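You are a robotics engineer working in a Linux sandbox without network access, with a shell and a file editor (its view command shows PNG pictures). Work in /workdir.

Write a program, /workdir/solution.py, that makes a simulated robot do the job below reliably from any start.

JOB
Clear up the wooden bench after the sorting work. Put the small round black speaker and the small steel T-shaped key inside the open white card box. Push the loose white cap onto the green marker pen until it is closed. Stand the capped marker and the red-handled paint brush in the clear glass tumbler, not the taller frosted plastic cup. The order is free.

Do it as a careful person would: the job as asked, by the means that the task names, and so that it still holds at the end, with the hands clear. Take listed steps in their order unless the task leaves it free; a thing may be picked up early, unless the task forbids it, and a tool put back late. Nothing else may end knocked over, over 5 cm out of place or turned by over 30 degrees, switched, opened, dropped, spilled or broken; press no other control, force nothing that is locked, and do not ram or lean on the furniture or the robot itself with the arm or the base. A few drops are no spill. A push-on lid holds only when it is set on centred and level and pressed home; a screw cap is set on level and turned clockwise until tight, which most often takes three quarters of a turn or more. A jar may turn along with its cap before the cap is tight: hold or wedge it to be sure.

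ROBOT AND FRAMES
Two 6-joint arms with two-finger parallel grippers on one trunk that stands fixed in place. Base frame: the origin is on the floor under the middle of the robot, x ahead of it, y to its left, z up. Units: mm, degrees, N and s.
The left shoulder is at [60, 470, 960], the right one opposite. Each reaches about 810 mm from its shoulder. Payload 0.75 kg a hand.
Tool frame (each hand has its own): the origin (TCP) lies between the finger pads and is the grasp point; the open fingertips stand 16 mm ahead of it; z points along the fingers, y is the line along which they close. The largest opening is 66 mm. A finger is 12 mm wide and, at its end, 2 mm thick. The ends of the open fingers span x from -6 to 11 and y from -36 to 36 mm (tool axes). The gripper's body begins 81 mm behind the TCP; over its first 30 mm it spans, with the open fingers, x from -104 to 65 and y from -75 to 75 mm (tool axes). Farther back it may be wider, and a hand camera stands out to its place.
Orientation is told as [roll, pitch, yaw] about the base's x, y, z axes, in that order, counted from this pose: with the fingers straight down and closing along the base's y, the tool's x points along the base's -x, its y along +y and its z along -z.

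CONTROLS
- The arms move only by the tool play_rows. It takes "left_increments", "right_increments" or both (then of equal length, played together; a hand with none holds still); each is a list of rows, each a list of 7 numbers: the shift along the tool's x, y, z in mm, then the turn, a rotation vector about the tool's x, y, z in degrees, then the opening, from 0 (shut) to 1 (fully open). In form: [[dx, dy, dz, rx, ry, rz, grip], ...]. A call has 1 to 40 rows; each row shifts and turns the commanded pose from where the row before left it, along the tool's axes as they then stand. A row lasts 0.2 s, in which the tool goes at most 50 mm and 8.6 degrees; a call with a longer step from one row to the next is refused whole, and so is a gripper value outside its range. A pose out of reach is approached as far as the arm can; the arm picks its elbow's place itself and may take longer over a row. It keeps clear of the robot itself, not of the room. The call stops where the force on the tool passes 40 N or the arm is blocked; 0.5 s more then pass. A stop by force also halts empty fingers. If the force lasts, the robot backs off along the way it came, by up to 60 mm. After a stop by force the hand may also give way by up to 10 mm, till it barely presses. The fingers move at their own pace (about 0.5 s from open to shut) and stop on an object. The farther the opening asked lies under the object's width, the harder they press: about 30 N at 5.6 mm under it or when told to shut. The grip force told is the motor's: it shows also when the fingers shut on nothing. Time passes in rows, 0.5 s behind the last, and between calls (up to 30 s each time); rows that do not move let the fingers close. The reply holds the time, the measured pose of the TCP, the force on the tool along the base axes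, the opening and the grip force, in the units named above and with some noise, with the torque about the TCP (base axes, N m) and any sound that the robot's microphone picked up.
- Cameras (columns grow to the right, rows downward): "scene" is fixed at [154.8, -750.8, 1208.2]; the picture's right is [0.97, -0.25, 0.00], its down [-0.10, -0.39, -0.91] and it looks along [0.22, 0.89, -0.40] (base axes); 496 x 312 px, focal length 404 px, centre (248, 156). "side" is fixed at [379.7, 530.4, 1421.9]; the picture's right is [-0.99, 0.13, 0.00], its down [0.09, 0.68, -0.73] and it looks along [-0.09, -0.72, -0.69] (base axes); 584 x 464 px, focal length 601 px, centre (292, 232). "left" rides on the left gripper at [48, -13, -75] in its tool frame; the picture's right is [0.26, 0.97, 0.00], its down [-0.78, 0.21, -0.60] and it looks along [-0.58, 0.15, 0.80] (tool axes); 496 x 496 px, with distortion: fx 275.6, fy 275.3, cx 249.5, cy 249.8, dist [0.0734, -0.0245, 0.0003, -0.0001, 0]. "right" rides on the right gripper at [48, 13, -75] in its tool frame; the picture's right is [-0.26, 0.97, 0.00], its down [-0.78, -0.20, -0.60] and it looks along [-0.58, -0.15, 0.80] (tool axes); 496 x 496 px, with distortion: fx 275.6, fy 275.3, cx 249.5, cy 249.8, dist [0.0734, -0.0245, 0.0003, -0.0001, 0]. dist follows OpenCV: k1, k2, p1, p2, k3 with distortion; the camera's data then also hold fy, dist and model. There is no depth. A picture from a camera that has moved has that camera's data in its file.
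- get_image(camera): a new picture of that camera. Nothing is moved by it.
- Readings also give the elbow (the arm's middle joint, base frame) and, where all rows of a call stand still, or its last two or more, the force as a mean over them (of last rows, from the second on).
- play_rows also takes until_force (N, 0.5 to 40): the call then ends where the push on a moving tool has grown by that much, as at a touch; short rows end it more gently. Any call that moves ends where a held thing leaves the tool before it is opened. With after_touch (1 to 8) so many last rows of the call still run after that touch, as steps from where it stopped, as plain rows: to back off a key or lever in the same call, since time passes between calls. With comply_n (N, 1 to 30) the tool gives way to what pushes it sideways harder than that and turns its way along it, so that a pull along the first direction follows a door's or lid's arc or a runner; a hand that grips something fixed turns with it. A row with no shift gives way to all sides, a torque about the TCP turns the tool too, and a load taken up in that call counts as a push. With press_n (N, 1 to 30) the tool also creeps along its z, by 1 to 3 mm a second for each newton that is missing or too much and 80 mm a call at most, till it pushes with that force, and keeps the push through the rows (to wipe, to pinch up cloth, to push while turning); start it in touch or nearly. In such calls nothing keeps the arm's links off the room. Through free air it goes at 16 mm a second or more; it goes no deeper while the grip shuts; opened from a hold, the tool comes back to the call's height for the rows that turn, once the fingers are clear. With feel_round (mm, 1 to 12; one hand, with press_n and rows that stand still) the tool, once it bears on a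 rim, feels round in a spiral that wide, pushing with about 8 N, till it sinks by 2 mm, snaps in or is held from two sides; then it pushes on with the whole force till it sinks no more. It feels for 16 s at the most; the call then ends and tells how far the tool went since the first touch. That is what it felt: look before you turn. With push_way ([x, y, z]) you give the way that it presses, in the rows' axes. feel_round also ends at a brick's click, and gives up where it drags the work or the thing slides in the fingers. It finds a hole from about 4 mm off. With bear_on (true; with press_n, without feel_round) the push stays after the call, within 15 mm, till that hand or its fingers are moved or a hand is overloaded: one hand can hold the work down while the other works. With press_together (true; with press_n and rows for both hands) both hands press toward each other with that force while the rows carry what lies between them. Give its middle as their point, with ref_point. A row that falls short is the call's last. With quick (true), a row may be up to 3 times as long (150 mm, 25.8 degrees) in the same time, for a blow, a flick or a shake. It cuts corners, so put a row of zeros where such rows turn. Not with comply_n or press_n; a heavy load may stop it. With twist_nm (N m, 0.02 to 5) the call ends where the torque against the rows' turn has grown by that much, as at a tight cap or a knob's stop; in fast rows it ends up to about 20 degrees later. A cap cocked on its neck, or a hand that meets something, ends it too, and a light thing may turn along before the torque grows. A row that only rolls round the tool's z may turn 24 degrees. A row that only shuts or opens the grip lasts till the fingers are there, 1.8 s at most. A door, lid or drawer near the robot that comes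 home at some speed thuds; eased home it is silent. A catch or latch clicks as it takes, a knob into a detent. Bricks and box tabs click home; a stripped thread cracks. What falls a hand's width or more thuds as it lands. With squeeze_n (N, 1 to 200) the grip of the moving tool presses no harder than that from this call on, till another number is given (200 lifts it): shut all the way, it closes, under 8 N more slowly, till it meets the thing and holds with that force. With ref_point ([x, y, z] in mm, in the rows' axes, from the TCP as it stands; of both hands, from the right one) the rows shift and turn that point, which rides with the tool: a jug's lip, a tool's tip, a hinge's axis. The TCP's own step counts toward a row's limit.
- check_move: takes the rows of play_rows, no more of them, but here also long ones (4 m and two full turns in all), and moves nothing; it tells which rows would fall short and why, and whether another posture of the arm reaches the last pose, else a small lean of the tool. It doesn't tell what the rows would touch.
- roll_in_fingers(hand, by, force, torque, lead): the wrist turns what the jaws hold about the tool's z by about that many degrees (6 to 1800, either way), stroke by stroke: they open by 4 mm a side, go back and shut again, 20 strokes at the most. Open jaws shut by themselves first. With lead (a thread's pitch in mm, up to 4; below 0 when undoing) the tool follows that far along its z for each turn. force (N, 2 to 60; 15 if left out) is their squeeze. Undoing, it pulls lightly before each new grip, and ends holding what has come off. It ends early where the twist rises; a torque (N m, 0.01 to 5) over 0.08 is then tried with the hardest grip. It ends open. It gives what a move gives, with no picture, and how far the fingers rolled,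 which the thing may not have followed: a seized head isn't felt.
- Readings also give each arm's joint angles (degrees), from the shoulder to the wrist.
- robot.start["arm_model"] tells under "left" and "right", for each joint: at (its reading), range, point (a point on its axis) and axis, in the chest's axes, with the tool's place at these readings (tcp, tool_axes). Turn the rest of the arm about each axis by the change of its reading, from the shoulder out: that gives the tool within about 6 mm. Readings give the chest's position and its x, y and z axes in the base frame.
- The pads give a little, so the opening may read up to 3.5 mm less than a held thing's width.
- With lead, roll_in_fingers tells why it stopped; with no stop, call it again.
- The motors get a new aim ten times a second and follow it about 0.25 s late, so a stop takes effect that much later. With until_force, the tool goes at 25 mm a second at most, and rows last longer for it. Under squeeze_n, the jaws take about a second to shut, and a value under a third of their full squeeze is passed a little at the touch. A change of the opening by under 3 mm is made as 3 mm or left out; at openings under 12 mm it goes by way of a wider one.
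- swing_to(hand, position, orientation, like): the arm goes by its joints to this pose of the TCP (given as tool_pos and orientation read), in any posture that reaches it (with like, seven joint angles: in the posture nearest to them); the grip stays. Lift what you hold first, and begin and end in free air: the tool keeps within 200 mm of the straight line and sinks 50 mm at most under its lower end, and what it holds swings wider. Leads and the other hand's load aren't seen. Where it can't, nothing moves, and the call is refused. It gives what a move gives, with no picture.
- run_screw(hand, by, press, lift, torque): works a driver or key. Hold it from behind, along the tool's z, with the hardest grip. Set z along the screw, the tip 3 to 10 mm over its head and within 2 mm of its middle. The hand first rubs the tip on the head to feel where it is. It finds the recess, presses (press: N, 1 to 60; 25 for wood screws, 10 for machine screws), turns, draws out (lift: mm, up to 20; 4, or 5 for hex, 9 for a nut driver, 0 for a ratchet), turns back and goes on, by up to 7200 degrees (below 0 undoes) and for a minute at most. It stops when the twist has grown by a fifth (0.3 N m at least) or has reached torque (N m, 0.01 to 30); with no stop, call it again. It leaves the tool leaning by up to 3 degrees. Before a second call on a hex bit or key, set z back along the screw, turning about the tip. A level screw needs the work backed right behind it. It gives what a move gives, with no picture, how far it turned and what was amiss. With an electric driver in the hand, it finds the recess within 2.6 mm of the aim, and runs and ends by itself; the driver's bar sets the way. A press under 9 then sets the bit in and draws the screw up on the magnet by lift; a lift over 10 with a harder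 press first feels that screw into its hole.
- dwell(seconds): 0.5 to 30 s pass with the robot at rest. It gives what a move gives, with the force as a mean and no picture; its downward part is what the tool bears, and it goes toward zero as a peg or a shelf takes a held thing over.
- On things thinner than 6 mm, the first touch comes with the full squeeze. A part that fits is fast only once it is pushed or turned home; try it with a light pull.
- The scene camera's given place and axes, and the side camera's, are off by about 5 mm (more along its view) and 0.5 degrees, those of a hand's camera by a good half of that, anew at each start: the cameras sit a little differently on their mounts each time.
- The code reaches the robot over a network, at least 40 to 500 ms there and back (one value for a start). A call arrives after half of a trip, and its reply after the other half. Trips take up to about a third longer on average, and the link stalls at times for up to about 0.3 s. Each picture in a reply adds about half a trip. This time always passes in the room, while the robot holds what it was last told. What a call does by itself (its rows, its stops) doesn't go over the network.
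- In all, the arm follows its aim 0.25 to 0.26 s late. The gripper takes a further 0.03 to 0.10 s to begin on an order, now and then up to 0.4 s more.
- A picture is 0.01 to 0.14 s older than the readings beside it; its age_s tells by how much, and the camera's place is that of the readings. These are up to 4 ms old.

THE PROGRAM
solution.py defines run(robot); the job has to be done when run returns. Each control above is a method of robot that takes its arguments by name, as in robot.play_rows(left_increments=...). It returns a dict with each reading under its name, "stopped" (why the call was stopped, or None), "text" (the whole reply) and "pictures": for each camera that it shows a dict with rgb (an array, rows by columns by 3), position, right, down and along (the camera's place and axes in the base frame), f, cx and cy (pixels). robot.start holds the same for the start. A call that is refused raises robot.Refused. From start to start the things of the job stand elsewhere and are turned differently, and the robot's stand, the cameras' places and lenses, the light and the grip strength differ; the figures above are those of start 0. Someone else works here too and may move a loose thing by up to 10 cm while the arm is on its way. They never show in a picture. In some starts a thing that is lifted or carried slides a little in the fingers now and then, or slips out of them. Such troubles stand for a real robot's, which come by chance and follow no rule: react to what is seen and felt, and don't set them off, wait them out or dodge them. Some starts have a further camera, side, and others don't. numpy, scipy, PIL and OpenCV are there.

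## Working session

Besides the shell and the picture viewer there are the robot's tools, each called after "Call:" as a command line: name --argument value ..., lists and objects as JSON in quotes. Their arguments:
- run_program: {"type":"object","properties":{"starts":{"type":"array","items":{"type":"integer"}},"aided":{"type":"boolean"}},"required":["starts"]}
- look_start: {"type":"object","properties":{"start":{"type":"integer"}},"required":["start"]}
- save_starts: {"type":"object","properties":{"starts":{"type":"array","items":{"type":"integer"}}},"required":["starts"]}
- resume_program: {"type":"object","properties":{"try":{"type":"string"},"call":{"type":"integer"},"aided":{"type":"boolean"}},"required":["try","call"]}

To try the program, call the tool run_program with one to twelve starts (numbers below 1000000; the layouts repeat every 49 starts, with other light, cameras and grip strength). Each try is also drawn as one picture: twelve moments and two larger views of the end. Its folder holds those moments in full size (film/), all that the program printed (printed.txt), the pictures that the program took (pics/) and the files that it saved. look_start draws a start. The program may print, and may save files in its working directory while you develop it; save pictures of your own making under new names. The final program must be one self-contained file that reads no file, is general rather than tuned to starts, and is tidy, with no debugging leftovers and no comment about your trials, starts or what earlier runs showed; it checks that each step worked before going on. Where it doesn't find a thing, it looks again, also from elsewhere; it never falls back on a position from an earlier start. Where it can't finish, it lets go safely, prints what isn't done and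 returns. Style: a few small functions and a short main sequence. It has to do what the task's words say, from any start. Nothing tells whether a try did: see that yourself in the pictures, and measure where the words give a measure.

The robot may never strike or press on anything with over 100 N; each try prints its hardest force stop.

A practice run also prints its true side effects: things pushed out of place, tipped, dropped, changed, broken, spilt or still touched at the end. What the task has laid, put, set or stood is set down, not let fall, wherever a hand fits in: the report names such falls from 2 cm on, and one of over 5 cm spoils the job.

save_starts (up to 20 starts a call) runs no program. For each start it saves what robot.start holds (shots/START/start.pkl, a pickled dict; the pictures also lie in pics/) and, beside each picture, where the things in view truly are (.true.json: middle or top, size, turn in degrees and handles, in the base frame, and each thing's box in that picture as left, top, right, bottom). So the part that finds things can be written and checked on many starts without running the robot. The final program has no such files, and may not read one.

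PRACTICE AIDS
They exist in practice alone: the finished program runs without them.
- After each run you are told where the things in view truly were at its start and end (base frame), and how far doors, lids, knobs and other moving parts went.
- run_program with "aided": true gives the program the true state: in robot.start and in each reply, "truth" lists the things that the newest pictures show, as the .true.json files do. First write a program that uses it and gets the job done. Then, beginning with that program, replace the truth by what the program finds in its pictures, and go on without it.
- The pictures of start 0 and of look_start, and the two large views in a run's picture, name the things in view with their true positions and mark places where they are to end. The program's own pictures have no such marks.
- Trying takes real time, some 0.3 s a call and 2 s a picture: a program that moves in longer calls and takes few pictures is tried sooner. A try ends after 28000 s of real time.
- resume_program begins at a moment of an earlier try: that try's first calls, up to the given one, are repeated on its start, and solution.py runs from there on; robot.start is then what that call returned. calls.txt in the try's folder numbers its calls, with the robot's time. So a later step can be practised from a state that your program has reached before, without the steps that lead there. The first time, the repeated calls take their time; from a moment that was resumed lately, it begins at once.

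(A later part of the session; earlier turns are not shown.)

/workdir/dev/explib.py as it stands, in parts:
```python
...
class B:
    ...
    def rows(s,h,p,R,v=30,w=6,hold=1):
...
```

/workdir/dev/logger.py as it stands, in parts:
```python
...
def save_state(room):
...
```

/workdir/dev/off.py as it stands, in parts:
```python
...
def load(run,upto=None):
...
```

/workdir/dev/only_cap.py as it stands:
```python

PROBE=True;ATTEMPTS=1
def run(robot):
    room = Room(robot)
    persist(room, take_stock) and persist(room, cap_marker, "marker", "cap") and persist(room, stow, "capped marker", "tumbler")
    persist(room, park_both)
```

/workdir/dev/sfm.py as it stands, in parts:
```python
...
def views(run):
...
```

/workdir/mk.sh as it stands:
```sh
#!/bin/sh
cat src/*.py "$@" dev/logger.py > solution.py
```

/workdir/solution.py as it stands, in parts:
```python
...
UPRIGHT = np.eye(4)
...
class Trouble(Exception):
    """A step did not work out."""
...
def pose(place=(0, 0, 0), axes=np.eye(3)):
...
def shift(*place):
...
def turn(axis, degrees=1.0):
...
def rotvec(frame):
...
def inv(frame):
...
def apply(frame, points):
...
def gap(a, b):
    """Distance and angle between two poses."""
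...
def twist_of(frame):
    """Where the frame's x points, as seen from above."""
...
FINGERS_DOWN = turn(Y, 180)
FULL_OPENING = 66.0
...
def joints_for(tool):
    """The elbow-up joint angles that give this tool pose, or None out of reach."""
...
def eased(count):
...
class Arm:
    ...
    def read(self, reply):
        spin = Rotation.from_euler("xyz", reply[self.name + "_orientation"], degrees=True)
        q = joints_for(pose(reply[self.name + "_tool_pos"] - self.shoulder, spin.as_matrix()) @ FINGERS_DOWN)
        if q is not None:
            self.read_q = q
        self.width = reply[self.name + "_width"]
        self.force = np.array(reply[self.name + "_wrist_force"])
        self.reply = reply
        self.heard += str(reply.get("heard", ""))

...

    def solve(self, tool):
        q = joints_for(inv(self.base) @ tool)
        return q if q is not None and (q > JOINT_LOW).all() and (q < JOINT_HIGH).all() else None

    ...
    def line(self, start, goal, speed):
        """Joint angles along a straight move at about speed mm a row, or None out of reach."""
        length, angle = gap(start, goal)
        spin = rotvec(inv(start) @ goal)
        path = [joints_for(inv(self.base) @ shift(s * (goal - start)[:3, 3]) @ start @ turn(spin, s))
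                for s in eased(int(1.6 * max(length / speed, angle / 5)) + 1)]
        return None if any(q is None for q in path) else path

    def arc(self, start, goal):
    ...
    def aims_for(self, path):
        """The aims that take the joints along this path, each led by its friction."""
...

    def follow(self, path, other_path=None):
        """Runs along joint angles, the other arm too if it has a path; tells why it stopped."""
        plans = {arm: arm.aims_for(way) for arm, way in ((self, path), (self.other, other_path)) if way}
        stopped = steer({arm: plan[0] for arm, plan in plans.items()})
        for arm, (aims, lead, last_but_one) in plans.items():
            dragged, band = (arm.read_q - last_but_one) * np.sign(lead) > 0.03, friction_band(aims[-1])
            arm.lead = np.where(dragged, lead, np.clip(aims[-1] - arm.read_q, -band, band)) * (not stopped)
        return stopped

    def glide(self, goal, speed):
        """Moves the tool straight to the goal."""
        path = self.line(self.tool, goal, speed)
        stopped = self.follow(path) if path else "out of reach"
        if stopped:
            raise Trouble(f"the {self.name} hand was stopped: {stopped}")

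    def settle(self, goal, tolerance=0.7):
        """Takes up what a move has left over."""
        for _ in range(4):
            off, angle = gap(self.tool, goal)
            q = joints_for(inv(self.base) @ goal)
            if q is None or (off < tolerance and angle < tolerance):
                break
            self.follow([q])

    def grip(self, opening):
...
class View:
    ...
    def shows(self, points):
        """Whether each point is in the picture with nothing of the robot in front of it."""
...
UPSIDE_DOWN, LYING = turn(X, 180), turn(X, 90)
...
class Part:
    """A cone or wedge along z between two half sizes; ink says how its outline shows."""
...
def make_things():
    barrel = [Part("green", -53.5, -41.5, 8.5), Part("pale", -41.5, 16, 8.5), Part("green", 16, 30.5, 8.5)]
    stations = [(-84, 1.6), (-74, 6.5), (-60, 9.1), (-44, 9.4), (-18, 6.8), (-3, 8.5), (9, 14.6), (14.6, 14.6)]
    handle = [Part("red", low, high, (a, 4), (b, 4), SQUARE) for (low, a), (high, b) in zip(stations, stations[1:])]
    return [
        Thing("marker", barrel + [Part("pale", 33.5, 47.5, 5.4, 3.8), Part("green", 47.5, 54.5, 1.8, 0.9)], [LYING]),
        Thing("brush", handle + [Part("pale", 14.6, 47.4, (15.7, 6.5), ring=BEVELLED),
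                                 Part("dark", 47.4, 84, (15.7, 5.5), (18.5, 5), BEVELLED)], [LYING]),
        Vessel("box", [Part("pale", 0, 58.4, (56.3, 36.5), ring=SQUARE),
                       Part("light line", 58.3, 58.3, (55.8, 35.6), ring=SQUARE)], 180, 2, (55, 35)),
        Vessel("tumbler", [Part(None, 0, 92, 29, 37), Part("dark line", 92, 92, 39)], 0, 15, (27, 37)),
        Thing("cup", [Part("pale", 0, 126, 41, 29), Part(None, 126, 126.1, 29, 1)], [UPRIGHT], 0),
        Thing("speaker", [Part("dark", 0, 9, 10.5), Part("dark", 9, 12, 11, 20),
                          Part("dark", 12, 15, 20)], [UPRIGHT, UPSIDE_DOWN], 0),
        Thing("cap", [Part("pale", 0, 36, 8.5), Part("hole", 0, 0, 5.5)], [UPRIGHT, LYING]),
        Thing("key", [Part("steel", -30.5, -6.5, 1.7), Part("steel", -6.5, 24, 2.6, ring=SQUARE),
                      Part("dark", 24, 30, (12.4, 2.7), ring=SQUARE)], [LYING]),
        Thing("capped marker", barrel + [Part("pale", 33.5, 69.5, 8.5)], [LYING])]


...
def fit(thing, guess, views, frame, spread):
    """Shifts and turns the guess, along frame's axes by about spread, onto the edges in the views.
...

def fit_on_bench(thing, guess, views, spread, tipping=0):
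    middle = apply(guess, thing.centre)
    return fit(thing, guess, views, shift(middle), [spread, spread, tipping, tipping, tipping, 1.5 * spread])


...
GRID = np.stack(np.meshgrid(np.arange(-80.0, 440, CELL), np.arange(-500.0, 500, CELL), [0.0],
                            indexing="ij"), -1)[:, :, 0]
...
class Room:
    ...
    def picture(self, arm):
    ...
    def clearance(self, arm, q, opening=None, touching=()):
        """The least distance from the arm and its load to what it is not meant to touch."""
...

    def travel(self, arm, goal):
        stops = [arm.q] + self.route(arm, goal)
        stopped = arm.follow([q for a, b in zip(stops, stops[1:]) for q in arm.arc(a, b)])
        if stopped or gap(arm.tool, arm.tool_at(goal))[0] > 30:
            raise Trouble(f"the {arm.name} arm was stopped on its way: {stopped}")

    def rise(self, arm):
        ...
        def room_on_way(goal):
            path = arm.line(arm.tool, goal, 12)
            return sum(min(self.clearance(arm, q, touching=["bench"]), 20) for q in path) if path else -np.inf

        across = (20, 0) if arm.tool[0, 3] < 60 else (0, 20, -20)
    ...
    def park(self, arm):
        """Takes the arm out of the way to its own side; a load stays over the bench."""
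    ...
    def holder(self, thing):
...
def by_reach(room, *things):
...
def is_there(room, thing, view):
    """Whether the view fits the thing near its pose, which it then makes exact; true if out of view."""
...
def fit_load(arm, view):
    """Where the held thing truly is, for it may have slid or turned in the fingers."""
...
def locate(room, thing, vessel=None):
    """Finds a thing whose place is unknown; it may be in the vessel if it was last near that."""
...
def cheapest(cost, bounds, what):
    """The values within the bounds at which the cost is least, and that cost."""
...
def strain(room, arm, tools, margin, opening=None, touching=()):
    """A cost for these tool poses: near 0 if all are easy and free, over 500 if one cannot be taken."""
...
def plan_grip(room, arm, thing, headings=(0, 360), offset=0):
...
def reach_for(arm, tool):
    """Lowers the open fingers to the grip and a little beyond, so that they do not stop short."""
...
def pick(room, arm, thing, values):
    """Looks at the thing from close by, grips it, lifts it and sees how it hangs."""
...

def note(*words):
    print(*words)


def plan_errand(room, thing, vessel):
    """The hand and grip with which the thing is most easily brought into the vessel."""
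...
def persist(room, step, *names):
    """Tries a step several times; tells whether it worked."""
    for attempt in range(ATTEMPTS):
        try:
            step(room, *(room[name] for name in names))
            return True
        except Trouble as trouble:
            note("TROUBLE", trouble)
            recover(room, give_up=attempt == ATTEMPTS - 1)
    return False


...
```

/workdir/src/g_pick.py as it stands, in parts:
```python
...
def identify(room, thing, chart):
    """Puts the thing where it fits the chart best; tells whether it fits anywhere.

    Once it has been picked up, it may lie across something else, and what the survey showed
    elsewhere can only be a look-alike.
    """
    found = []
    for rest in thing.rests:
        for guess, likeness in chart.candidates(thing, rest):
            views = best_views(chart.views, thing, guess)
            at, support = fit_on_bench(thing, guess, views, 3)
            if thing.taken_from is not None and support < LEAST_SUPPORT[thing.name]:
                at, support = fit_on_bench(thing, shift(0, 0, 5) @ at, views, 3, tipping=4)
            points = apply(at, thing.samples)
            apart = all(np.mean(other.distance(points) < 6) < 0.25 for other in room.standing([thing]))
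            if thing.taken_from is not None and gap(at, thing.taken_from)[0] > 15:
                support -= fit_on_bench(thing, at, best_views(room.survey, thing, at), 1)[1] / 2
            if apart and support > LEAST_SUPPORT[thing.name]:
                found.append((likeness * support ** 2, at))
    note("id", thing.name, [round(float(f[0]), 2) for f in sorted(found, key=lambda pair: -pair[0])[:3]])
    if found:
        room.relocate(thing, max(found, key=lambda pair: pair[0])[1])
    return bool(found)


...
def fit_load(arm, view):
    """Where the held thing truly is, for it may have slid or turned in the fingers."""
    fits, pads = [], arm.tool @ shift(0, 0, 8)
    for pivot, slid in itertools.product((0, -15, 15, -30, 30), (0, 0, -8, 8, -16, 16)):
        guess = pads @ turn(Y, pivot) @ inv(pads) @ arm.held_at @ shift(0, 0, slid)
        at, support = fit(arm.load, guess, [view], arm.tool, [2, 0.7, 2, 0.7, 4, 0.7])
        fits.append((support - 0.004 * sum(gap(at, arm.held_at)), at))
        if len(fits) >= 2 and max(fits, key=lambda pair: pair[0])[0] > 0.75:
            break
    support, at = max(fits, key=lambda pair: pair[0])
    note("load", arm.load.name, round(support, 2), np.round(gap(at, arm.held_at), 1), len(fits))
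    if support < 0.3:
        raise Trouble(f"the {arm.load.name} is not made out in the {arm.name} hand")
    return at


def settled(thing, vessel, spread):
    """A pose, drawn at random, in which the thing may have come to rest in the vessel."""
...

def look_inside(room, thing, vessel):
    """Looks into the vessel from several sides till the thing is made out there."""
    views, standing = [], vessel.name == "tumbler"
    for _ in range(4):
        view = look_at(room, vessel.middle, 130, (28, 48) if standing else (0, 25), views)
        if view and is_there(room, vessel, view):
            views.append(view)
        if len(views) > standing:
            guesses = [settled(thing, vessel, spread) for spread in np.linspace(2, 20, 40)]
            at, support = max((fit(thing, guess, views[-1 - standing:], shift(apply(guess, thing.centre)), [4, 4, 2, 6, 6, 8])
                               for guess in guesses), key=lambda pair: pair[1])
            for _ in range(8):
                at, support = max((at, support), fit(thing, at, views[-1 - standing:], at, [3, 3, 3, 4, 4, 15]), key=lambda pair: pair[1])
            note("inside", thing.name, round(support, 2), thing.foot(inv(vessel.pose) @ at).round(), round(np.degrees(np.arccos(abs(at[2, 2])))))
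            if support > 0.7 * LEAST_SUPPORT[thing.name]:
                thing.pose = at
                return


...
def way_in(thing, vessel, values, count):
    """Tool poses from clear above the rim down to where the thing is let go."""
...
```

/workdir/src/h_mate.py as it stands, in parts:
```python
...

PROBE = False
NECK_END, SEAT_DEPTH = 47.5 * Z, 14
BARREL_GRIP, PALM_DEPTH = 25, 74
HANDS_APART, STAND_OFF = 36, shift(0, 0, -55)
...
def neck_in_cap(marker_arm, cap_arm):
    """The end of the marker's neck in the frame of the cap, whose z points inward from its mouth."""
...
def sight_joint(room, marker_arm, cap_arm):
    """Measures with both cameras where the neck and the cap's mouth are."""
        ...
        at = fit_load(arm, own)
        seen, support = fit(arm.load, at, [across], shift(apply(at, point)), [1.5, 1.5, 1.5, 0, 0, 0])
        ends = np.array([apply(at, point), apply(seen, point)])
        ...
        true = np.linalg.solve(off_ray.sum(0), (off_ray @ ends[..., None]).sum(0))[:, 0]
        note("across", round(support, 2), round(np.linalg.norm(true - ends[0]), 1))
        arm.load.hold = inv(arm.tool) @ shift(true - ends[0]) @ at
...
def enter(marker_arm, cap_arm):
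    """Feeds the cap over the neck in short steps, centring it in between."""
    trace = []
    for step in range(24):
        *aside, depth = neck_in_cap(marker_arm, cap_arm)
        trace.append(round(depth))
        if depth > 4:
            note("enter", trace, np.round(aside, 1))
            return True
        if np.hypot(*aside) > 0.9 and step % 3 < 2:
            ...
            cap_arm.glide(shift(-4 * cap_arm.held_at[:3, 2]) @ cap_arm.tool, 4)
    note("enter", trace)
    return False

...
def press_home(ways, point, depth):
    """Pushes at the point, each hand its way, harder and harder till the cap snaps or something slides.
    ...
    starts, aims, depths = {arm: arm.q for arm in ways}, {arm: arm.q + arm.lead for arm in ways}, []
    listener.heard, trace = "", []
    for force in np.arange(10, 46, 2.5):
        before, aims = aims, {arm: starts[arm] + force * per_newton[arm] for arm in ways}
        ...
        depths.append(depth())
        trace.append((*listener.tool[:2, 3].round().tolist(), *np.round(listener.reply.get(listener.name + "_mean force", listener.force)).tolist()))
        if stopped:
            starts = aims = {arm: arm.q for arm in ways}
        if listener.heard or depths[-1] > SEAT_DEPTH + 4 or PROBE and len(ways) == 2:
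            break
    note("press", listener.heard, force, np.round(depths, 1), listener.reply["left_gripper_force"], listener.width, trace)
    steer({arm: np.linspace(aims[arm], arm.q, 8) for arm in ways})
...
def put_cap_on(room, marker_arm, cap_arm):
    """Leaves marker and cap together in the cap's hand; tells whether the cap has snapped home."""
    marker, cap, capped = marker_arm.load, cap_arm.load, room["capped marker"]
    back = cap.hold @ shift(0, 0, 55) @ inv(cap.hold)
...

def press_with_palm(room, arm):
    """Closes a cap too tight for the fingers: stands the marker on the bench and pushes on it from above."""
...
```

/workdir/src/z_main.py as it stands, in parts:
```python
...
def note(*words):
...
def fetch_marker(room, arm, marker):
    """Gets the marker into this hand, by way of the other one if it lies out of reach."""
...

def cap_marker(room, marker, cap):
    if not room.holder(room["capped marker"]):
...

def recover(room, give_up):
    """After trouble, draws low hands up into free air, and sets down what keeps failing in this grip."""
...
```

View /workdir/v/p.png

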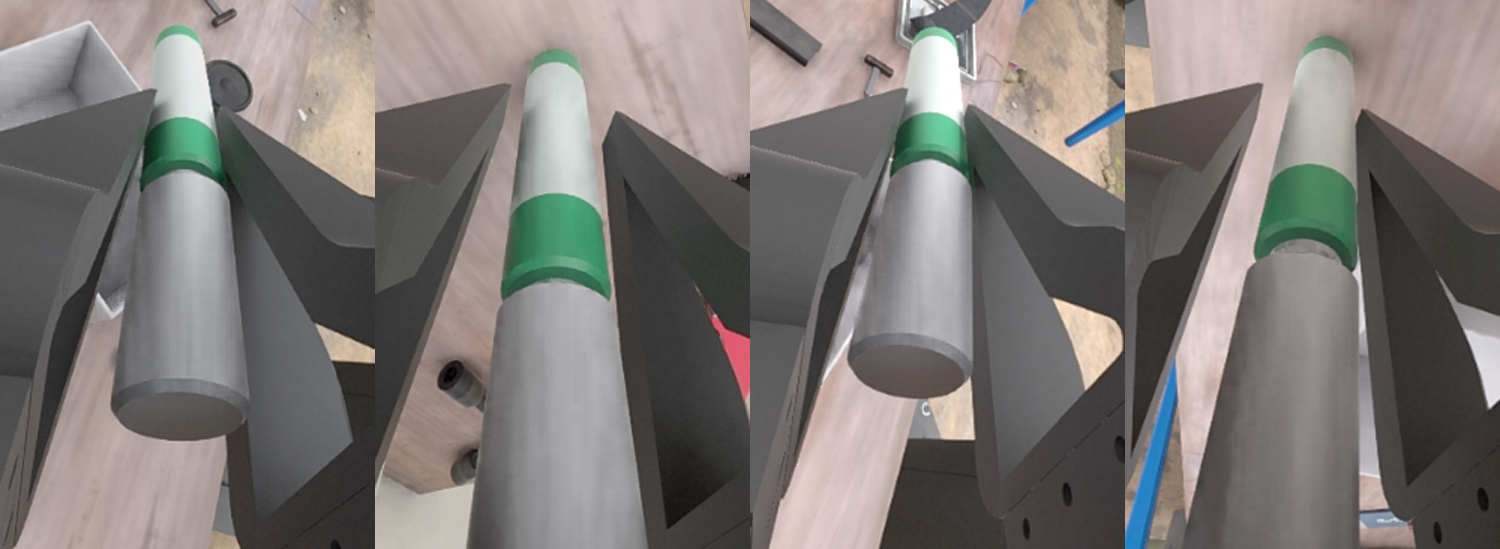

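```bash
cd /workdir; export OMP_NUM_THREADS=1; cp src/h_mate.py old/c6/h_mate_palm.py
python3 - <<'E'
def sub(f,a,b):
    s=open(f).read(); assert s.count(a)==1,(f,a,s.count(a)); open(f,'w').write(s.replace(a,b))
f='src/h_mate.py'
s=open(f).read()
s=s[:s.index('def press_with_palm')]+'''def stand_on_tail(room, arm):
    """Sets the marker, held lengthwise, upright on a free spot of the bench."""
    capped = arm.load
    capped.hold = inv(arm.tool) @ fit_load(arm, room.picture(arm))

    def tool(x, y, heading, height):
        return shift(x, y, height - capped.points[:, 2].min()) @ turn(Z, heading) @ inv(capped.hold)

    def cost(values):
        return (strain(room, arm, [tool(*values, height) for height in (0, 110)], 20, 40, ("bench",))
                + 0.05 * np.hypot(*(values[:2] - capped.taken_from[:2, 3])))

    spot = cheapest(cost, [(60, 160), (-200, 200), (0, 360)], "stand the marker on the bench")[0]
    room.park(arm.other)
    room.travel(arm, arm.solve(tool(*spot, 50)))
    arm.glide(tool(*spot, 6), 8)
    arm.glide(tool(*spot, -2), 3)
    capped.pose = shift(tool(*spot, 0)[2, 3] * Z - arm.tool[2, 3] * Z) @ arm.held_at
    capped.pose, arm.load = shift(capped.pose[:3, 3]) @ turn(Z, twist_of(capped.pose)), None
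    arm.grip(45)
    arm.glide(shift(0, 0, 100) @ arm.tool, 12)


def press_from_above(room, arm, capped):
    """Closes a cap that is too tight for a grip: shut fingertips push on the standing marker."""
    if not is_there(room, capped, room.picture(arm)):
        capped.pose = None
        raise Trouble("the marker has not stayed standing")
    top = apply(capped.pose, capped.points[:, 2].max() * Z)
    touch = shift(top) @ turn(Z, twist_of(arm.tool) + 180) @ FINGERS_DOWN @ shift(0, 0, -FINGERTIPS)
    arm.grip(0)
    reach_for(arm, touch @ shift(0, 0, -2))
    note("touch", (inv(touch) @ arm.tool)[:3, 3].round(1))
    snapped = press_home({arm: -Z}, top, lambda: SEAT_DEPTH + touch[2, 3] - arm.tool[2, 3])[1]
    room.picture(arm)
    arm.glide(touch @ shift(0, 0, -45), 6)
    arm.grip(45)
    if not snapped:
        raise Trouble("the cap did not snap home")


'''
s=s.replace('BARREL_GRIP, PALM_DEPTH = 25, 74','BARREL_GRIP, FINGERTIPS = 25, 16')
open(f,'w').write(s)
s=open('src/z_main.py').read()
a,b=s.index('def cap_marker'),s.index('def recover')
s=s[:a]+'''def cap_marker(room, marker, cap, capped):
    """Pushes the cap on between the hands, or on the bench if it is too tight for their grip."""
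    locate(room, room["tumbler"])
    cap_arm, marker_arm = by_reach(room, room["tumbler"])
    if capped.pose is None and not room.holder(capped):
        locate(room, marker)
        locate(room, cap)
        fetch_marker(room, marker_arm, marker)
        if not cap_arm.load:
            pick(room, cap_arm, cap, plan_grip(room, cap_arm, cap)[0])
        if put_cap_on(room, marker_arm, cap_arm):
            return
    if cap_arm.load:
        stand_on_tail(room, cap_arm)
    press_from_above(room, cap_arm, capped)


'''+s[b:]
s=s.replace('cap_marker, "marker", "cap")','cap_marker, "marker", "cap", "capped marker")')
open('src/z_main.py','w').write(s)
E
sed -i 's/ATTEMPTS=1/ATTEMPTS=3/; s/"marker", "cap")/"marker", "cap", "capped marker")/' dev/only_cap.py; ./mk.sh dev/only_cap.py; python3 -c "import ast;ast.parse(open('solution.py').read())"
```

```text
(no output)
```

Call:
run_program --starts '[39,28,27]'

```text
start 39: the program ran to its end; ended at 452 s after 167 calls; force stops 0; side effects: none; picture: runs/025_start39/film.png
truly, at the start (base frame, mm): small black speaker middle [455.0, -129.0, 742.0], turned -125.0 degrees; white card insert top [514.0, -19.0, 736.0], turned -31.0 degrees; small steel t key middle [495.0, -209.0, 738.0], turned 152.0 degrees; green marker middle [395.0, -25.0, 743.0], turned 0.0 degrees; glass tumbler middle [550.0, 130.0, 780.0], turned -90.0 degrees; narrow red paint brush middle [419.0, 251.0, 741.0], turned -108.0 degrees; marker cap middle [395.0, 102.0, 752.0], turned -90.0 degrees; pale grey light switch middle [477.0, -302.0, 740.0], turned -73.0 degrees; white card insert middle [514.0, -19.0, 763.0], turned -31.0 degrees; black webbing strap middle [466.0, -338.0, 743.0], its own corners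 [[464.0, -465.0, 735.0], [456.0, -305.0, 747.0], [437.0, -282.0, 741.0], [434.0, -458.0, 735.0]], 88% lying open; frosted plastic cup middle [638.0, 110.0, 797.0], turned -90.0 degrees; black three-way socket wrench middle [565.0, 285.0, 742.0], turned -90.0 degrees; black trim bar middle [620.0, -170.0, 741.0], turned 0.0 degrees; red perfume bottle middle [621.0, -271.0, 749.0], turned 35.0 degrees
truly, at the end (base frame, mm): small black speaker middle [455.0, -129.0, 742.0], turned -125.0 degrees; white card insert top [514.0, -19.0, 736.0], turned -31.0 degrees; small steel t key middle [495.0, -209.0, 738.0], turned 152.0 degrees; green marker middle [536.0, 147.0, 801.0], turned -107.0 degrees; glass tumbler middle [550.0, 130.0, 780.0], turned -90.0 degrees; narrow red paint brush middle [419.0, 251.0, 741.0], turned -108.0 degrees; black webbing strap middle [466.0, -338.0, 743.0], its own corners [[464.0, -465.0, 735.0], [456.0, -305.0, 747.0], [437.0, -282.0, 741.0], [434.0, -458.0, 735.0]], 88% lying open; pale grey light switch middle [477.0, -302.0, 740.0], turned -73.0 degrees; marker cap middle [527.0, 154.0, 852.0], turned 26.0 degrees; black power adapter middle [501.0, -539.0, 749.0], turned 176.0 degrees; big led bulb middle [570.0, -483.0, 765.0], turned -76.0 degrees; black three-way socket wrench middle [565.0, 285.0, 742.0], turned -90.0 degrees; blue plastic clip middle [524.0, -581.0, 744.0], turned -178.0 degrees
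truly, parts that move: perfume bottle sprayer slides from 0 (shut) to 2 (open) mm: -0 at the start, -0 to -0 on the way, -0 at the end

start 28: the program ran to its end; ended at 469 s after 167 calls; force stops 0; side effects: none; picture: runs/025_start28/film.png
truly, at the start (base frame, mm): small black speaker middle [390.0, -140.0, 742.0], turned 151.0 degrees; white card insert top [443.0, -30.0, 736.0], turned 79.0 degrees; small steel t key middle [452.0, -180.0, 738.0], turned -81.0 degrees; green marker middle [345.0, -25.0, 743.0], turned 0.0 degrees; glass tumbler middle [500.0, 130.0, 780.0], turned -90.0 degrees; narrow red paint brush middle [395.0, 184.0, 741.0], turned 99.0 degrees; marker cap middle [345.0, 102.0, 752.0], turned -90.0 degrees; white card insert middle [443.0, -30.0, 763.0], turned 79.0 degrees; frosted plastic cup middle [588.0, 110.0, 797.0], turned -90.0 degrees; black three-way socket wrench middle [515.0, 285.0, 742.0], turned -90.0 degrees; pale grey light switch middle [427.0, -302.0, 740.0], turned -73.0 degrees; black webbing strap middle [416.0, -338.0, 743.0], its own corners [[414.0, -466.0, 735.0], [406.0, -305.0, 747.0], [387.0, -282.0, 741.0], [384.0, -459.0, 735.0]], 88% lying open; black trim bar middle [570.0, -170.0, 741.0], turned 0.0 degrees; red perfume bottle middle [571.0, -271.0, 749.0], turned 35.0 degrees; perfume bottle sprayer middle [612.0, -242.0, 749.0], slid to -0.0 (shut 0.0, open 2.0); blue bottle opener middle [545.0, -343.0, 736.0], turned -150.0 degrees
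truly, at the end (base frame, mm): small black speaker middle [390.0, -140.0, 742.0], turned 151.0 degrees; white card insert top [443.0, -30.0, 736.0], turned 79.0 degrees; small steel t key middle [452.0, -180.0, 738.0], turned -81.0 degrees; green marker middle [480.0, 121.0, 801.0], turned 57.0 degrees; glass tumbler middle [500.0, 130.0, 780.0], turned -90.0 degrees; narrow red paint brush middle [395.0, 184.0, 741.0], turned 99.0 degrees; black webbing strap middle [416.0, -338.0, 743.0], its own corners [[414.0, -466.0, 735.0], [406.0, -305.0, 747.0], [387.0, -282.0, 741.0], [384.0, -459.0, 735.0]], 88% lying open; pale grey light switch middle [427.0, -302.0, 740.0], turned -73.0 degrees; marker cap middle [469.0, 117.0, 852.0], turned 5.0 degrees; black power adapter middle [451.0, -539.0, 749.0], turned 176.0 degrees; big led bulb middle [520.0, -483.0, 765.0], turned -76.0 degrees; black three-way socket wrench middle [515.0, 285.0, 742.0], turned -90.0 degrees; blue bottle opener middle [545.0, -343.0, 736.0], turned -150.0 degrees; red perfume bottle middle [571.0, -271.0, 749.0], turned 35.0 degrees; white power adapter middle [468.0, -643.0, 748.0], turned -79.0 degrees
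truly, parts that move: perfume bottle sprayer slides from 0 (shut) to 2 (open) mm: -0 at the start, -0 to -0 on the way, -0 at the end

start 27: the program ran to its end; ended at 436 s after 163 calls; force stops 0; side effects: none; picture: runs/025_start27/film.png
truly, at the start (base frame, mm): small black speaker middle [358.0, -189.0, 742.0], turned -166.0 degrees; white card insert top [479.0, -55.0, 736.0], turned 96.0 degrees; small steel t key middle [448.0, -185.0, 738.0], turned 146.0 degrees; green marker middle [345.0, -25.0, 743.0], turned 0.0 degrees; glass tumbler middle [473.0, 74.0, 780.0], turned 75.0 degrees; narrow red paint brush middle [405.0, 223.0, 741.0], turned -95.0 degrees; marker cap middle [345.0, 102.0, 752.0], turned -90.0 degrees; white card insert middle [479.0, -55.0, 763.0], turned 96.0 degrees; pale grey light switch middle [427.0, -302.0, 740.0], turned -73.0 degrees; black webbing strap middle [416.0, -338.0, 743.0], its own corners [[414.0, -466.0, 735.0], [406.0, -305.0, 747.0], [387.0, -282.0, 741.0], [384.0, -459.0, 735.0]], 88% lying open; frosted plastic cup middle [588.0, 110.0, 797.0], turned -90.0 degrees; black trim bar middle [570.0, -170.0, 741.0], turned 0.0 degrees; red perfume bottle middle [571.0, -271.0, 749.0], turned 35.0 degrees; blue bottle opener middle [545.0, -343.0, 736.0], turned -150.0 degrees; perfume bottle sprayer middle [612.0, -242.0, 749.0], slid to -0.0 (shut 0.0, open 2.0); black three-way socket wrench middle [515.0, 285.0, 742.0], turned -90.0 degrees
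truly, at the end (base frame, mm): small black speaker middle [358.0, -189.0, 742.0], turned -166.0 degrees; white card insert top [479.0, -55.0, 736.0], turned 96.0 degrees; small steel t key middle [448.0, -185.0, 738.0], turned 146.0 degrees; green marker middle [451.0, 76.0, 801.0], turned -42.0 degrees; glass tumbler middle [473.0, 74.0, 780.0], turned 75.0 degrees; narrow red paint brush middle [405.0, 223.0, 741.0], turned -95.0 degrees; black webbing strap middle [416.0, -338.0, 743.0], its own corners [[414.0, -466.0, 735.0], [406.0, -305.0, 747.0], [387.0, -282.0, 741.0], [384.0, -459.0, 735.0]], 88% lying open; pale grey light switch middle [427.0, -302.0, 740.0], turned -73.0 degrees; black power adapter middle [451.0, -539.0, 749.0], turned 176.0 degrees; marker cap middle [440.0, 78.0, 852.0], turned -82.0 degrees; black three-way socket wrench middle [515.0, 285.0, 742.0], turned -90.0 degrees; big led bulb middle [520.0, -483.0, 765.0], turned -76.0 degrees; blue bottle opener middle [545.0, -343.0, 736.0], turned -150.0 degrees; red perfume bottle middle [571.0, -271.0, 749.0], turned 35.0 degrees; white power adapter middle [468.0, -643.0, 748.0], turned -79.0 degrees
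truly, parts that move: perfume bottle sprayer slides from 0 (shut) to 2 (open) mm: -0 at the start, -0 to -0 on the way, -0 at the end
```

```bash
cd /workdir; for s in 39 28 27; do grep -A18 -m1 " press " runs/025_start$s/notes.txt | grep -v "take the\|put \|tumbler" | cut -c1-420 | sed 's/  */ /g; s/\.0\([,)]\)/\1/g; s/, /,/g' | tr '\n' ';'; echo; done
```

```text
109 press 10.0 [11.9] 21.9 15.7 [(94,-12,-2,-13,-6)];112 load marker 0.71 [4.6 6.2] 30;116 width 15.7 17.0;119 load capped marker 0.79 [4.6 1.9] 2;119 stand the marker on the bench [ 60. 120. 237.] 2.4;127 look capped marker 0.93 [ 1.9 13.7];132 touch [ 0.7 0.8 -2.3];139 press snap 25.0 [12.1 12.2 12.2 12.2 12.3 12.7 13.4] 17.2 0.0 [(58,119,12,-11,13),(57,119,13,-12,15),(57,120,6,-5,15),(56,120,-5,6,14),(56,120,-0,1,17),(55,120,4,-4,20),(56,120,7,-5,25)];145 look capped marker 0.88 [0.7 3.9];148 at [-0. -0.5 1.8];149 width 16.8 17.0;151 load capped marker 0.94 [0.2 1.3] 2;153 load capped marker 0.95 [0.6 0.5] 2;
106 press 10.0 [13.2] 32.5 15.6 [(112,-58,-5,-14,-4)];109 load marker 0.85 [1.6 0.9] 2;117 width 16.3 17.0;120 load capped marker 0.8 [3.2 2. ] 2;120 stand the marker on the bench [61. 67. 87.] 3.9;127 look capped marker 0.97 [ 1.8 16.8];131 touch [ 0.5 -1.4 -2.3];135 press snap 17.5 [11.7 11.8 12. 12.9] 23.0 0.0 [(62,66,13,-14,13),(62,67,5,-6,12),(62,67,4,-4,15),(61,67,8,-8,16)];141 look capped marker 0.89 [0.3 0.4];148 at [-0.7 0.2 1.4];149 width 17.3 17.0;151 load capped marker 0.86 [1.2 0.9] 2;153 load capped marker 0.85 [0.9 0.3] 2;
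104 press 10.0 [11.5] 27.3 15.6 [(103,-32,-1,-12,-6)];107 load marker 0.75 [1.9 3.6] 15;112 width 15.6 17.0;115 load capped marker 0.8 [2.3 2.6] 2;115 stand the marker on the bench [118. 162. 95.] 6.3;123 look capped marker 0.97 [0.7 0.2];129 touch [ 0.6 0.4 -2.1];136 press snap 25.0 [12.1 12.1 12.2 12.3 12.4 12.4 13.3] 21.1 0.0 [(120,162,5,-4,10),(119,162,-3,3,9),(119,162,3,-2,13),(119,162,-2,2,14),(119,162,4,-3,17),(119,162,2,-1,19),(118,162,-1,2,19)];142 look capped marker 0.84 [0.3 1. ];145 at [0.3 1.3 0.9];146 width 17.8 17.0;148 load capped marker 0.94 [2.8 1.8] 2;150 load capped marker 0.95 [1.8 0.7] 2;
```

```bash
cd /workdir; export OMP_NUM_THREADS=1; cp src/*.py old/c6/
python3 - <<'E'
def sub(f,a,b):
    f='src/'+f+'.py';s=open(f).read(); assert s.count(a)==1,(f,a,s.count(a)); open(f,'w').write(s.replace(a,b))
sub('h_mate','PROBE = False\n','')
sub('h_mate','''    trace = []
    for step in range(24):
        *aside, depth = neck_in_cap(marker_arm, cap_arm)
        trace.append(round(depth))
        if depth > 4:
            note("enter", trace, np.round(aside, 1))
''','''    for step in range(24):
        *aside, depth = neck_in_cap(marker_arm, cap_arm)
        if depth > 4:
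            note("enter", step, np.round(aside, 1))
''')
sub('h_mate','    note("enter", trace)\n','')
sub('h_mate','    listener.heard, trace = "", []\n','    listener.heard = ""\n')
s=open('src/h_mate.py').read();a=s.index('        trace.append((*listener');b=s.index('\n',a)+1;s=s[:a]+s[b:];open('src/h_mate.py','w').write(s)
sub('h_mate',' or PROBE and len(ways) == 2','')
sub('h_mate',', listener.reply["left_gripper_force"], listener.width, trace)',', [arm.width for arm in ways])')
sub('h_mate','    room.picture(arm)\n    arm.glide(touch','    arm.glide(touch')
sub('h_mate','''    capped.pose = shift(tool(*spot, 0)[2, 3] * Z - arm.tool[2, 3] * Z) @ arm.held_at
    capped.pose, arm.load = shift(capped.pose[:3, 3]) @ turn(Z, twist_of(capped.pose)), None
''','''    capped.pose, arm.load = shift(*apply(arm.held_at, tail * Z)[:2], -tail), None
''')
sub('h_mate','''    capped = arm.load
    capped.hold = inv(arm.tool) @ fit_load(arm, room.picture(arm))
''','''    capped, tail = arm.load, arm.load.points[:, 2].min()
    capped.hold = inv(arm.tool) @ fit_load(arm, room.picture(arm))
''')
sub('h_mate','height - capped.points[:, 2].min())','height - tail)')
sub('b_arm','''        self.force = np.array(reply[self.name + "_wrist_force"])
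        self.reply = reply
''','')
sub('b_arm','''        plans = {arm: arm.aims_for(way)''','''        if any(q is None for q in (*path, *other_path)):
            return "out of reach"
        plans = {arm: arm.aims_for(way)''')
sub('b_arm','other_path=None','other_path=()')
sub('b_arm','''"""Joint angles along a straight move at about speed mm a row, or None out of reach."""''','''"""Joint angles along a straight move at about speed mm a row; None where it is out of reach."""''')
sub('b_arm','''        path = [joints_for(inv(self.base) @ shift(s * (goal - start)[:3, 3]) @ start @ turn(spin, s))
                for s in eased(int(1.6 * max(length / speed, angle / 5)) + 1)]
        return None if any(q is None for q in path) else path
''','''        return [self.joints(shift(s * (goal - start)[:3, 3]) @ start @ turn(spin, s))
                for s in eased(int(1.6 * max(length / speed, angle / 5)) + 1)]
''')
sub('b_arm','''        path = self.line(self.tool, goal, speed)
        stopped = self.follow(path) if path else "out of reach"
''','''        stopped = self.follow(self.line(self.tool, goal, speed))
''')
sub('b_arm','''    def solve(self, tool):
        q = joints_for(inv(self.base) @ tool)
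''','''    def joints(self, tool):
        return joints_for(inv(self.base) @ tool)

    def solve(self, tool):
        """The joint angles for this tool pose if they are within their ranges, else None."""
        q = self.joints(tool)
''')
sub('b_arm','''            q = joints_for(inv(self.base) @ goal)
            if q is None or (off < tolerance and angle < tolerance):
                break
            self.follow([q])
''','''            if max(off, angle) < tolerance or self.follow([self.joints(goal)]):
                break
''')
sub('f_room','''            path = arm.line(arm.tool, goal, 12)
            return sum(min(self.clearance(arm, q, touching=["bench"]), 20) for q in path) if path else -np.inf
''','''            return sum(-np.inf if q is None else min(self.clearance(arm, q, touching=["bench"]), 20)
                       for q in arm.line(arm.tool, goal, 12))
''')
sub('f_room','''    def travel(self, arm, goal):
''','''    def travel(self, arm, goal):
        """Takes the arm to these joint angles by a free way."""
        if goal is None:
            raise Trouble(f"a pose is out of the {arm.name} arm's reach")
''')
import re
for f in ('g_pick','h_mate'):
    s=open('src/%s.py'%f).read()
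    s=re.sub(r'joints_for\(inv\((\w+)\.base\) @ ',r'\1.joints(',s);open('src/%s.py'%f,'w').write(s)
sub('d_things','[Part("pale", 33.5, 69.5, 8.5)], [LYING])','[Part("pale", 33.5, 69.5, 8.5)], [LYING, UPRIGHT])')
sub('z_main','''def note(*words):
    print(*words)


''','')
sub('z_main','''            note("TROUBLE", trouble)
''','''            note("TROUBLE", trouble)
            print("Trouble:", trouble)
''')
E
sed -i "/if w\[0\] in/d" dev/logger.py
cat > mkfinal.sh <<'E'
#!/bin/sh
cat src/*.py | grep -v '^ *note(\|^ *save_state(' > solution.py
E
chmod +x mkfinal.sh; ./mkfinal.sh; python3 -c "import ast;ast.parse(open('solution.py').read())"; python3 -m pyflakes solution.py; awk 'length>118{print FILENAME":"FNR": "$0}' src/*.py | grep -v "note("; wc -l solution.py
```

```text
src/b_arm.py:154:         rows[arm.name + "_increments"] = [np.r_[step[:3, 3], rotvec(step), min(arm.opening / FULL_OPENING, 1)].tolist()
src/e_find.py:155:         best = np.where((GRID[..., 0] > -8) & (GRID[..., 0] < self.wall - 5) & (np.abs(GRID[..., 1]) < 440), scores.max(0), 0)
src/g_pick.py:62:     if view.shows(apply(thing.pose, thing.points[thing.points[:, 2] >= getattr(thing, "rim", -np.inf) - 1])).mean() < 0.2:
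src/g_pick.py:117:             at, support = max((fit(thing, guess, views[-1 - standing:], shift(apply(guess, thing.centre)), [4, 4, 2, 6, 6, 8])
src/g_pick.py:120:                 at, support = max((at, support), fit(thing, at, views[-1 - standing:], at, [3, 3, 3, 4, 4, 15]), key=lambda pair: pair[1])
src/g_pick.py:305:         if max(gap(tool, planned[1])) < 12 and spare > 2 and all(arm.solve(tool) is not None for tool in way_in(arm.load, vessel, values, 3)):
src/h_mate.py:166:         depth, snapped = press_home({marker_arm: axis, cap_arm: -axis}, mouth, lambda: neck_in_cap(marker_arm, cap_arm)[2])
1652 solution.py
python3.13: No module named pyflakes
```

```bash
cd /workdir; export OMP_NUM_THREADS=1
python3 - <<'E'
def sub(f,a,b):
    f='src/'+f+'.py';s=open(f).read(); assert s.count(a)==1,(f,a,s.count(a)); open(f,'w').write(s.replace(a,b))
sub('b_arm','''        rows[arm.name + "_increments"] = [np.r_[step[:3, 3], rotvec(step), min(arm.opening / FULL_OPENING, 1)].tolist()
                                          for step in steps]
''','''        grip = min(arm.opening / FULL_OPENING, 1)
        rows[arm.name + "_increments"] = [np.r_[step[:3, 3], rotvec(step), grip].tolist() for step in steps]
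''')
sub('e_find','''        best = np.where((GRID[..., 0] > -8) & (GRID[..., 0] < self.wall - 5) & (np.abs(GRID[..., 1]) < 440), scores.max(0), 0)
''','''        on_bench = (GRID[..., 0] > -8) & (GRID[..., 0] < self.wall - 5) & (np.abs(GRID[..., 1]) < 440)
        best = np.where(on_bench, scores.max(0), 0)
''')
sub('g_pick','''    if view.shows(apply(thing.pose, thing.points[thing.points[:, 2] >= getattr(thing, "rim", -np.inf) - 1])).mean() < 0.2:
''','''    telling = thing.points[thing.points[:, 2] >= thing.rim - 1] if isinstance(thing, Vessel) else thing.points
    if view.shows(apply(thing.pose, telling)).mean() < 0.2:
''')
s=open('src/g_pick.py').read()
a=s.index('            guesses = [settled(');b=s.index('            note("inside"')
s=s[:a]+'            at, support = fit_inside(thing, vessel, views[-1 - standing:])\n'+s[b:]
s=s.replace('''def look_inside(room''','''def fit_inside(thing, vessel, views):
    """The pose in the vessel that fits the views best, and how well it does."""
    guesses = [settled(thing, vessel, spread) for spread in np.linspace(2, 20, 40)]
    best = best_fit(fit(thing, at, views, shift(apply(at, thing.centre)), [4, 4, 2, 6, 6, 8]) for at in guesses)
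    for _ in range(8):
        best = best_fit([best, fit(thing, best[0], views, best[0], [3, 3, 3, 4, 4, 15])])
    return best


def look_inside(room''')
open('src/g_pick.py','w').write(s)
sub('e_find','''def fit_on_bench(''','''def best_fit(fits):
    """Of pairs of a pose and its worth, the worthiest."""
    return max(fits, key=lambda found: found[1])


def fit_on_bench(''')
sub('g_pick','found.append((likeness * support ** 2, at))','found.append((at, likeness * support ** 2))')
sub('g_pick','[round(float(f[0]), 2) for f in sorted(found, key=lambda pair: -pair[0])[:3]]','[round(float(f[1]), 2) for f in sorted(found, key=lambda pair: -pair[1])[:3]]')
sub('g_pick','max(found, key=lambda pair: pair[0])[1])','best_fit(found)[0])')
sub('g_pick','fits.append((support - 0.004 * sum(gap(at, arm.held_at)), at))','fits.append((at, support - 0.004 * sum(gap(at, arm.held_at))))')
sub('g_pick','max(fits, key=lambda pair: pair[0])[0] > 0.75','best_fit(fits)[1] > 0.75')
sub('g_pick','support, at = max(fits, key=lambda pair: pair[0])','at, support = best_fit(fits)')
sub('g_pick','''        if max(gap(tool, planned[1])) < 12 and spare > 2 and all(arm.solve(tool) is not None for tool in way_in(arm.load, vessel, values, 3)):
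''','''        in_reach = all(arm.solve(stop) is not None for stop in way_in(arm.load, vessel, values, 3))
        if in_reach and spare > 2 and max(gap(tool, planned[1])) < 12:
''')
sub('h_mate','''        depth, snapped = press_home({marker_arm: axis, cap_arm: -axis}, mouth, lambda: neck_in_cap(marker_arm, cap_arm)[2])
''','''        depth, snapped = press_home({marker_arm: axis, cap_arm: -axis}, mouth,
                                    lambda: neck_in_cap(marker_arm, cap_arm)[2])
''')
E
cat > dev/unused.py <<'E'
import ast,re,collections,builtins
s=open('solution.py').read();t=ast.parse(s)
c=collections.Counter(re.findall(r'[A-Za-z_]\w*',s))
defs={n.name for n in ast.walk(t) if isinstance(n,(ast.FunctionDef,ast.ClassDef))}|{n.id for n in ast.walk(t) if isinstance(n,ast.Name) and isinstance(n.ctx,ast.Store)}|{a.arg for n in ast.walk(t) if isinstance(n,ast.arguments) for a in n.args+([n.vararg] if n.vararg else [])+([n.kwarg] if n.kwarg else [])}|{(a.asname or a.name) for n in ast.walk(t) if isinstance(n,(ast.Import,ast.ImportFrom)) for a in n.names}|{n.name for n in ast.walk(t) if isinstance(n,ast.ExceptHandler)}
attrs={n.attr for n in ast.walk(t) if isinstance(n,ast.Attribute) and isinstance(n.ctx,ast.Store)}
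print('once',[d for d in defs|attrs if d and c[d]==1])
print('undefined',{n.id for n in ast.walk(t) if isinstance(n,ast.Name) and n.id not in defs and not hasattr(builtins,n.id)})
for f in ast.walk(t):
    if isinstance(f,ast.FunctionDef):
        loads={n.id for n in ast.walk(f) if isinstance(n,ast.Name) and isinstance(n.ctx,ast.Load)}
        un=({n.id for n in ast.walk(f) if isinstance(n,ast.Name) and isinstance(n.ctx,ast.Store)}|{a.arg for a in f.args.args})-loads-{'_','self'}
        if un: print(f.name,un)
print(sorted(((f.end_lineno-f.lineno+1,f.name) for f in ast.walk(t) if isinstance(f,ast.FunctionDef)))[-6:])
E
./mkfinal.sh; python3 dev/unused.py; ./mk.sh
```

```text
once ['__getitem__']
undefined set()
sight_joint {'support'}
put_cap_on {'marker'}
[(22, 'identify'), (24, 'fit'), (24, 'outline'), (25, 'put_cap_on'), (27, 'route'), (28, 'adjust')]
```

```bash
cd /workdir; export OMP_NUM_THREADS=1
python3 - <<'E'
def sub(f,a,b):
    f='src/'+f+'.py';s=open(f).read(); assert s.count(a)==1,(f,a,s.count(a)); open(f,'w').write(s.replace(a,b))
sub('h_mate','seen, support = fit(arm.load, at, [across], shift(apply(at, point)), [1.5, 1.5, 1.5, 0, 0, 0])','seen = fit(arm.load, at, [across], shift(apply(at, point)), [1.5, 1.5, 1.5, 0, 0, 0])[0]')
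sub('h_mate','note("across", round(support, 2), ','note("across", ')
sub('h_mate','marker, cap, capped = marker_arm.load, cap_arm.load, room["capped marker"]','cap, capped = cap_arm.load, room["capped marker"]')
E
./mkfinal.sh; python3 dev/unused.py; ./mk.sh
```

```text
once ['__getitem__']
undefined set()
[(22, 'identify'), (24, 'fit'), (24, 'outline'), (25, 'put_cap_on'), (27, 'route'), (28, 'adjust')]
```

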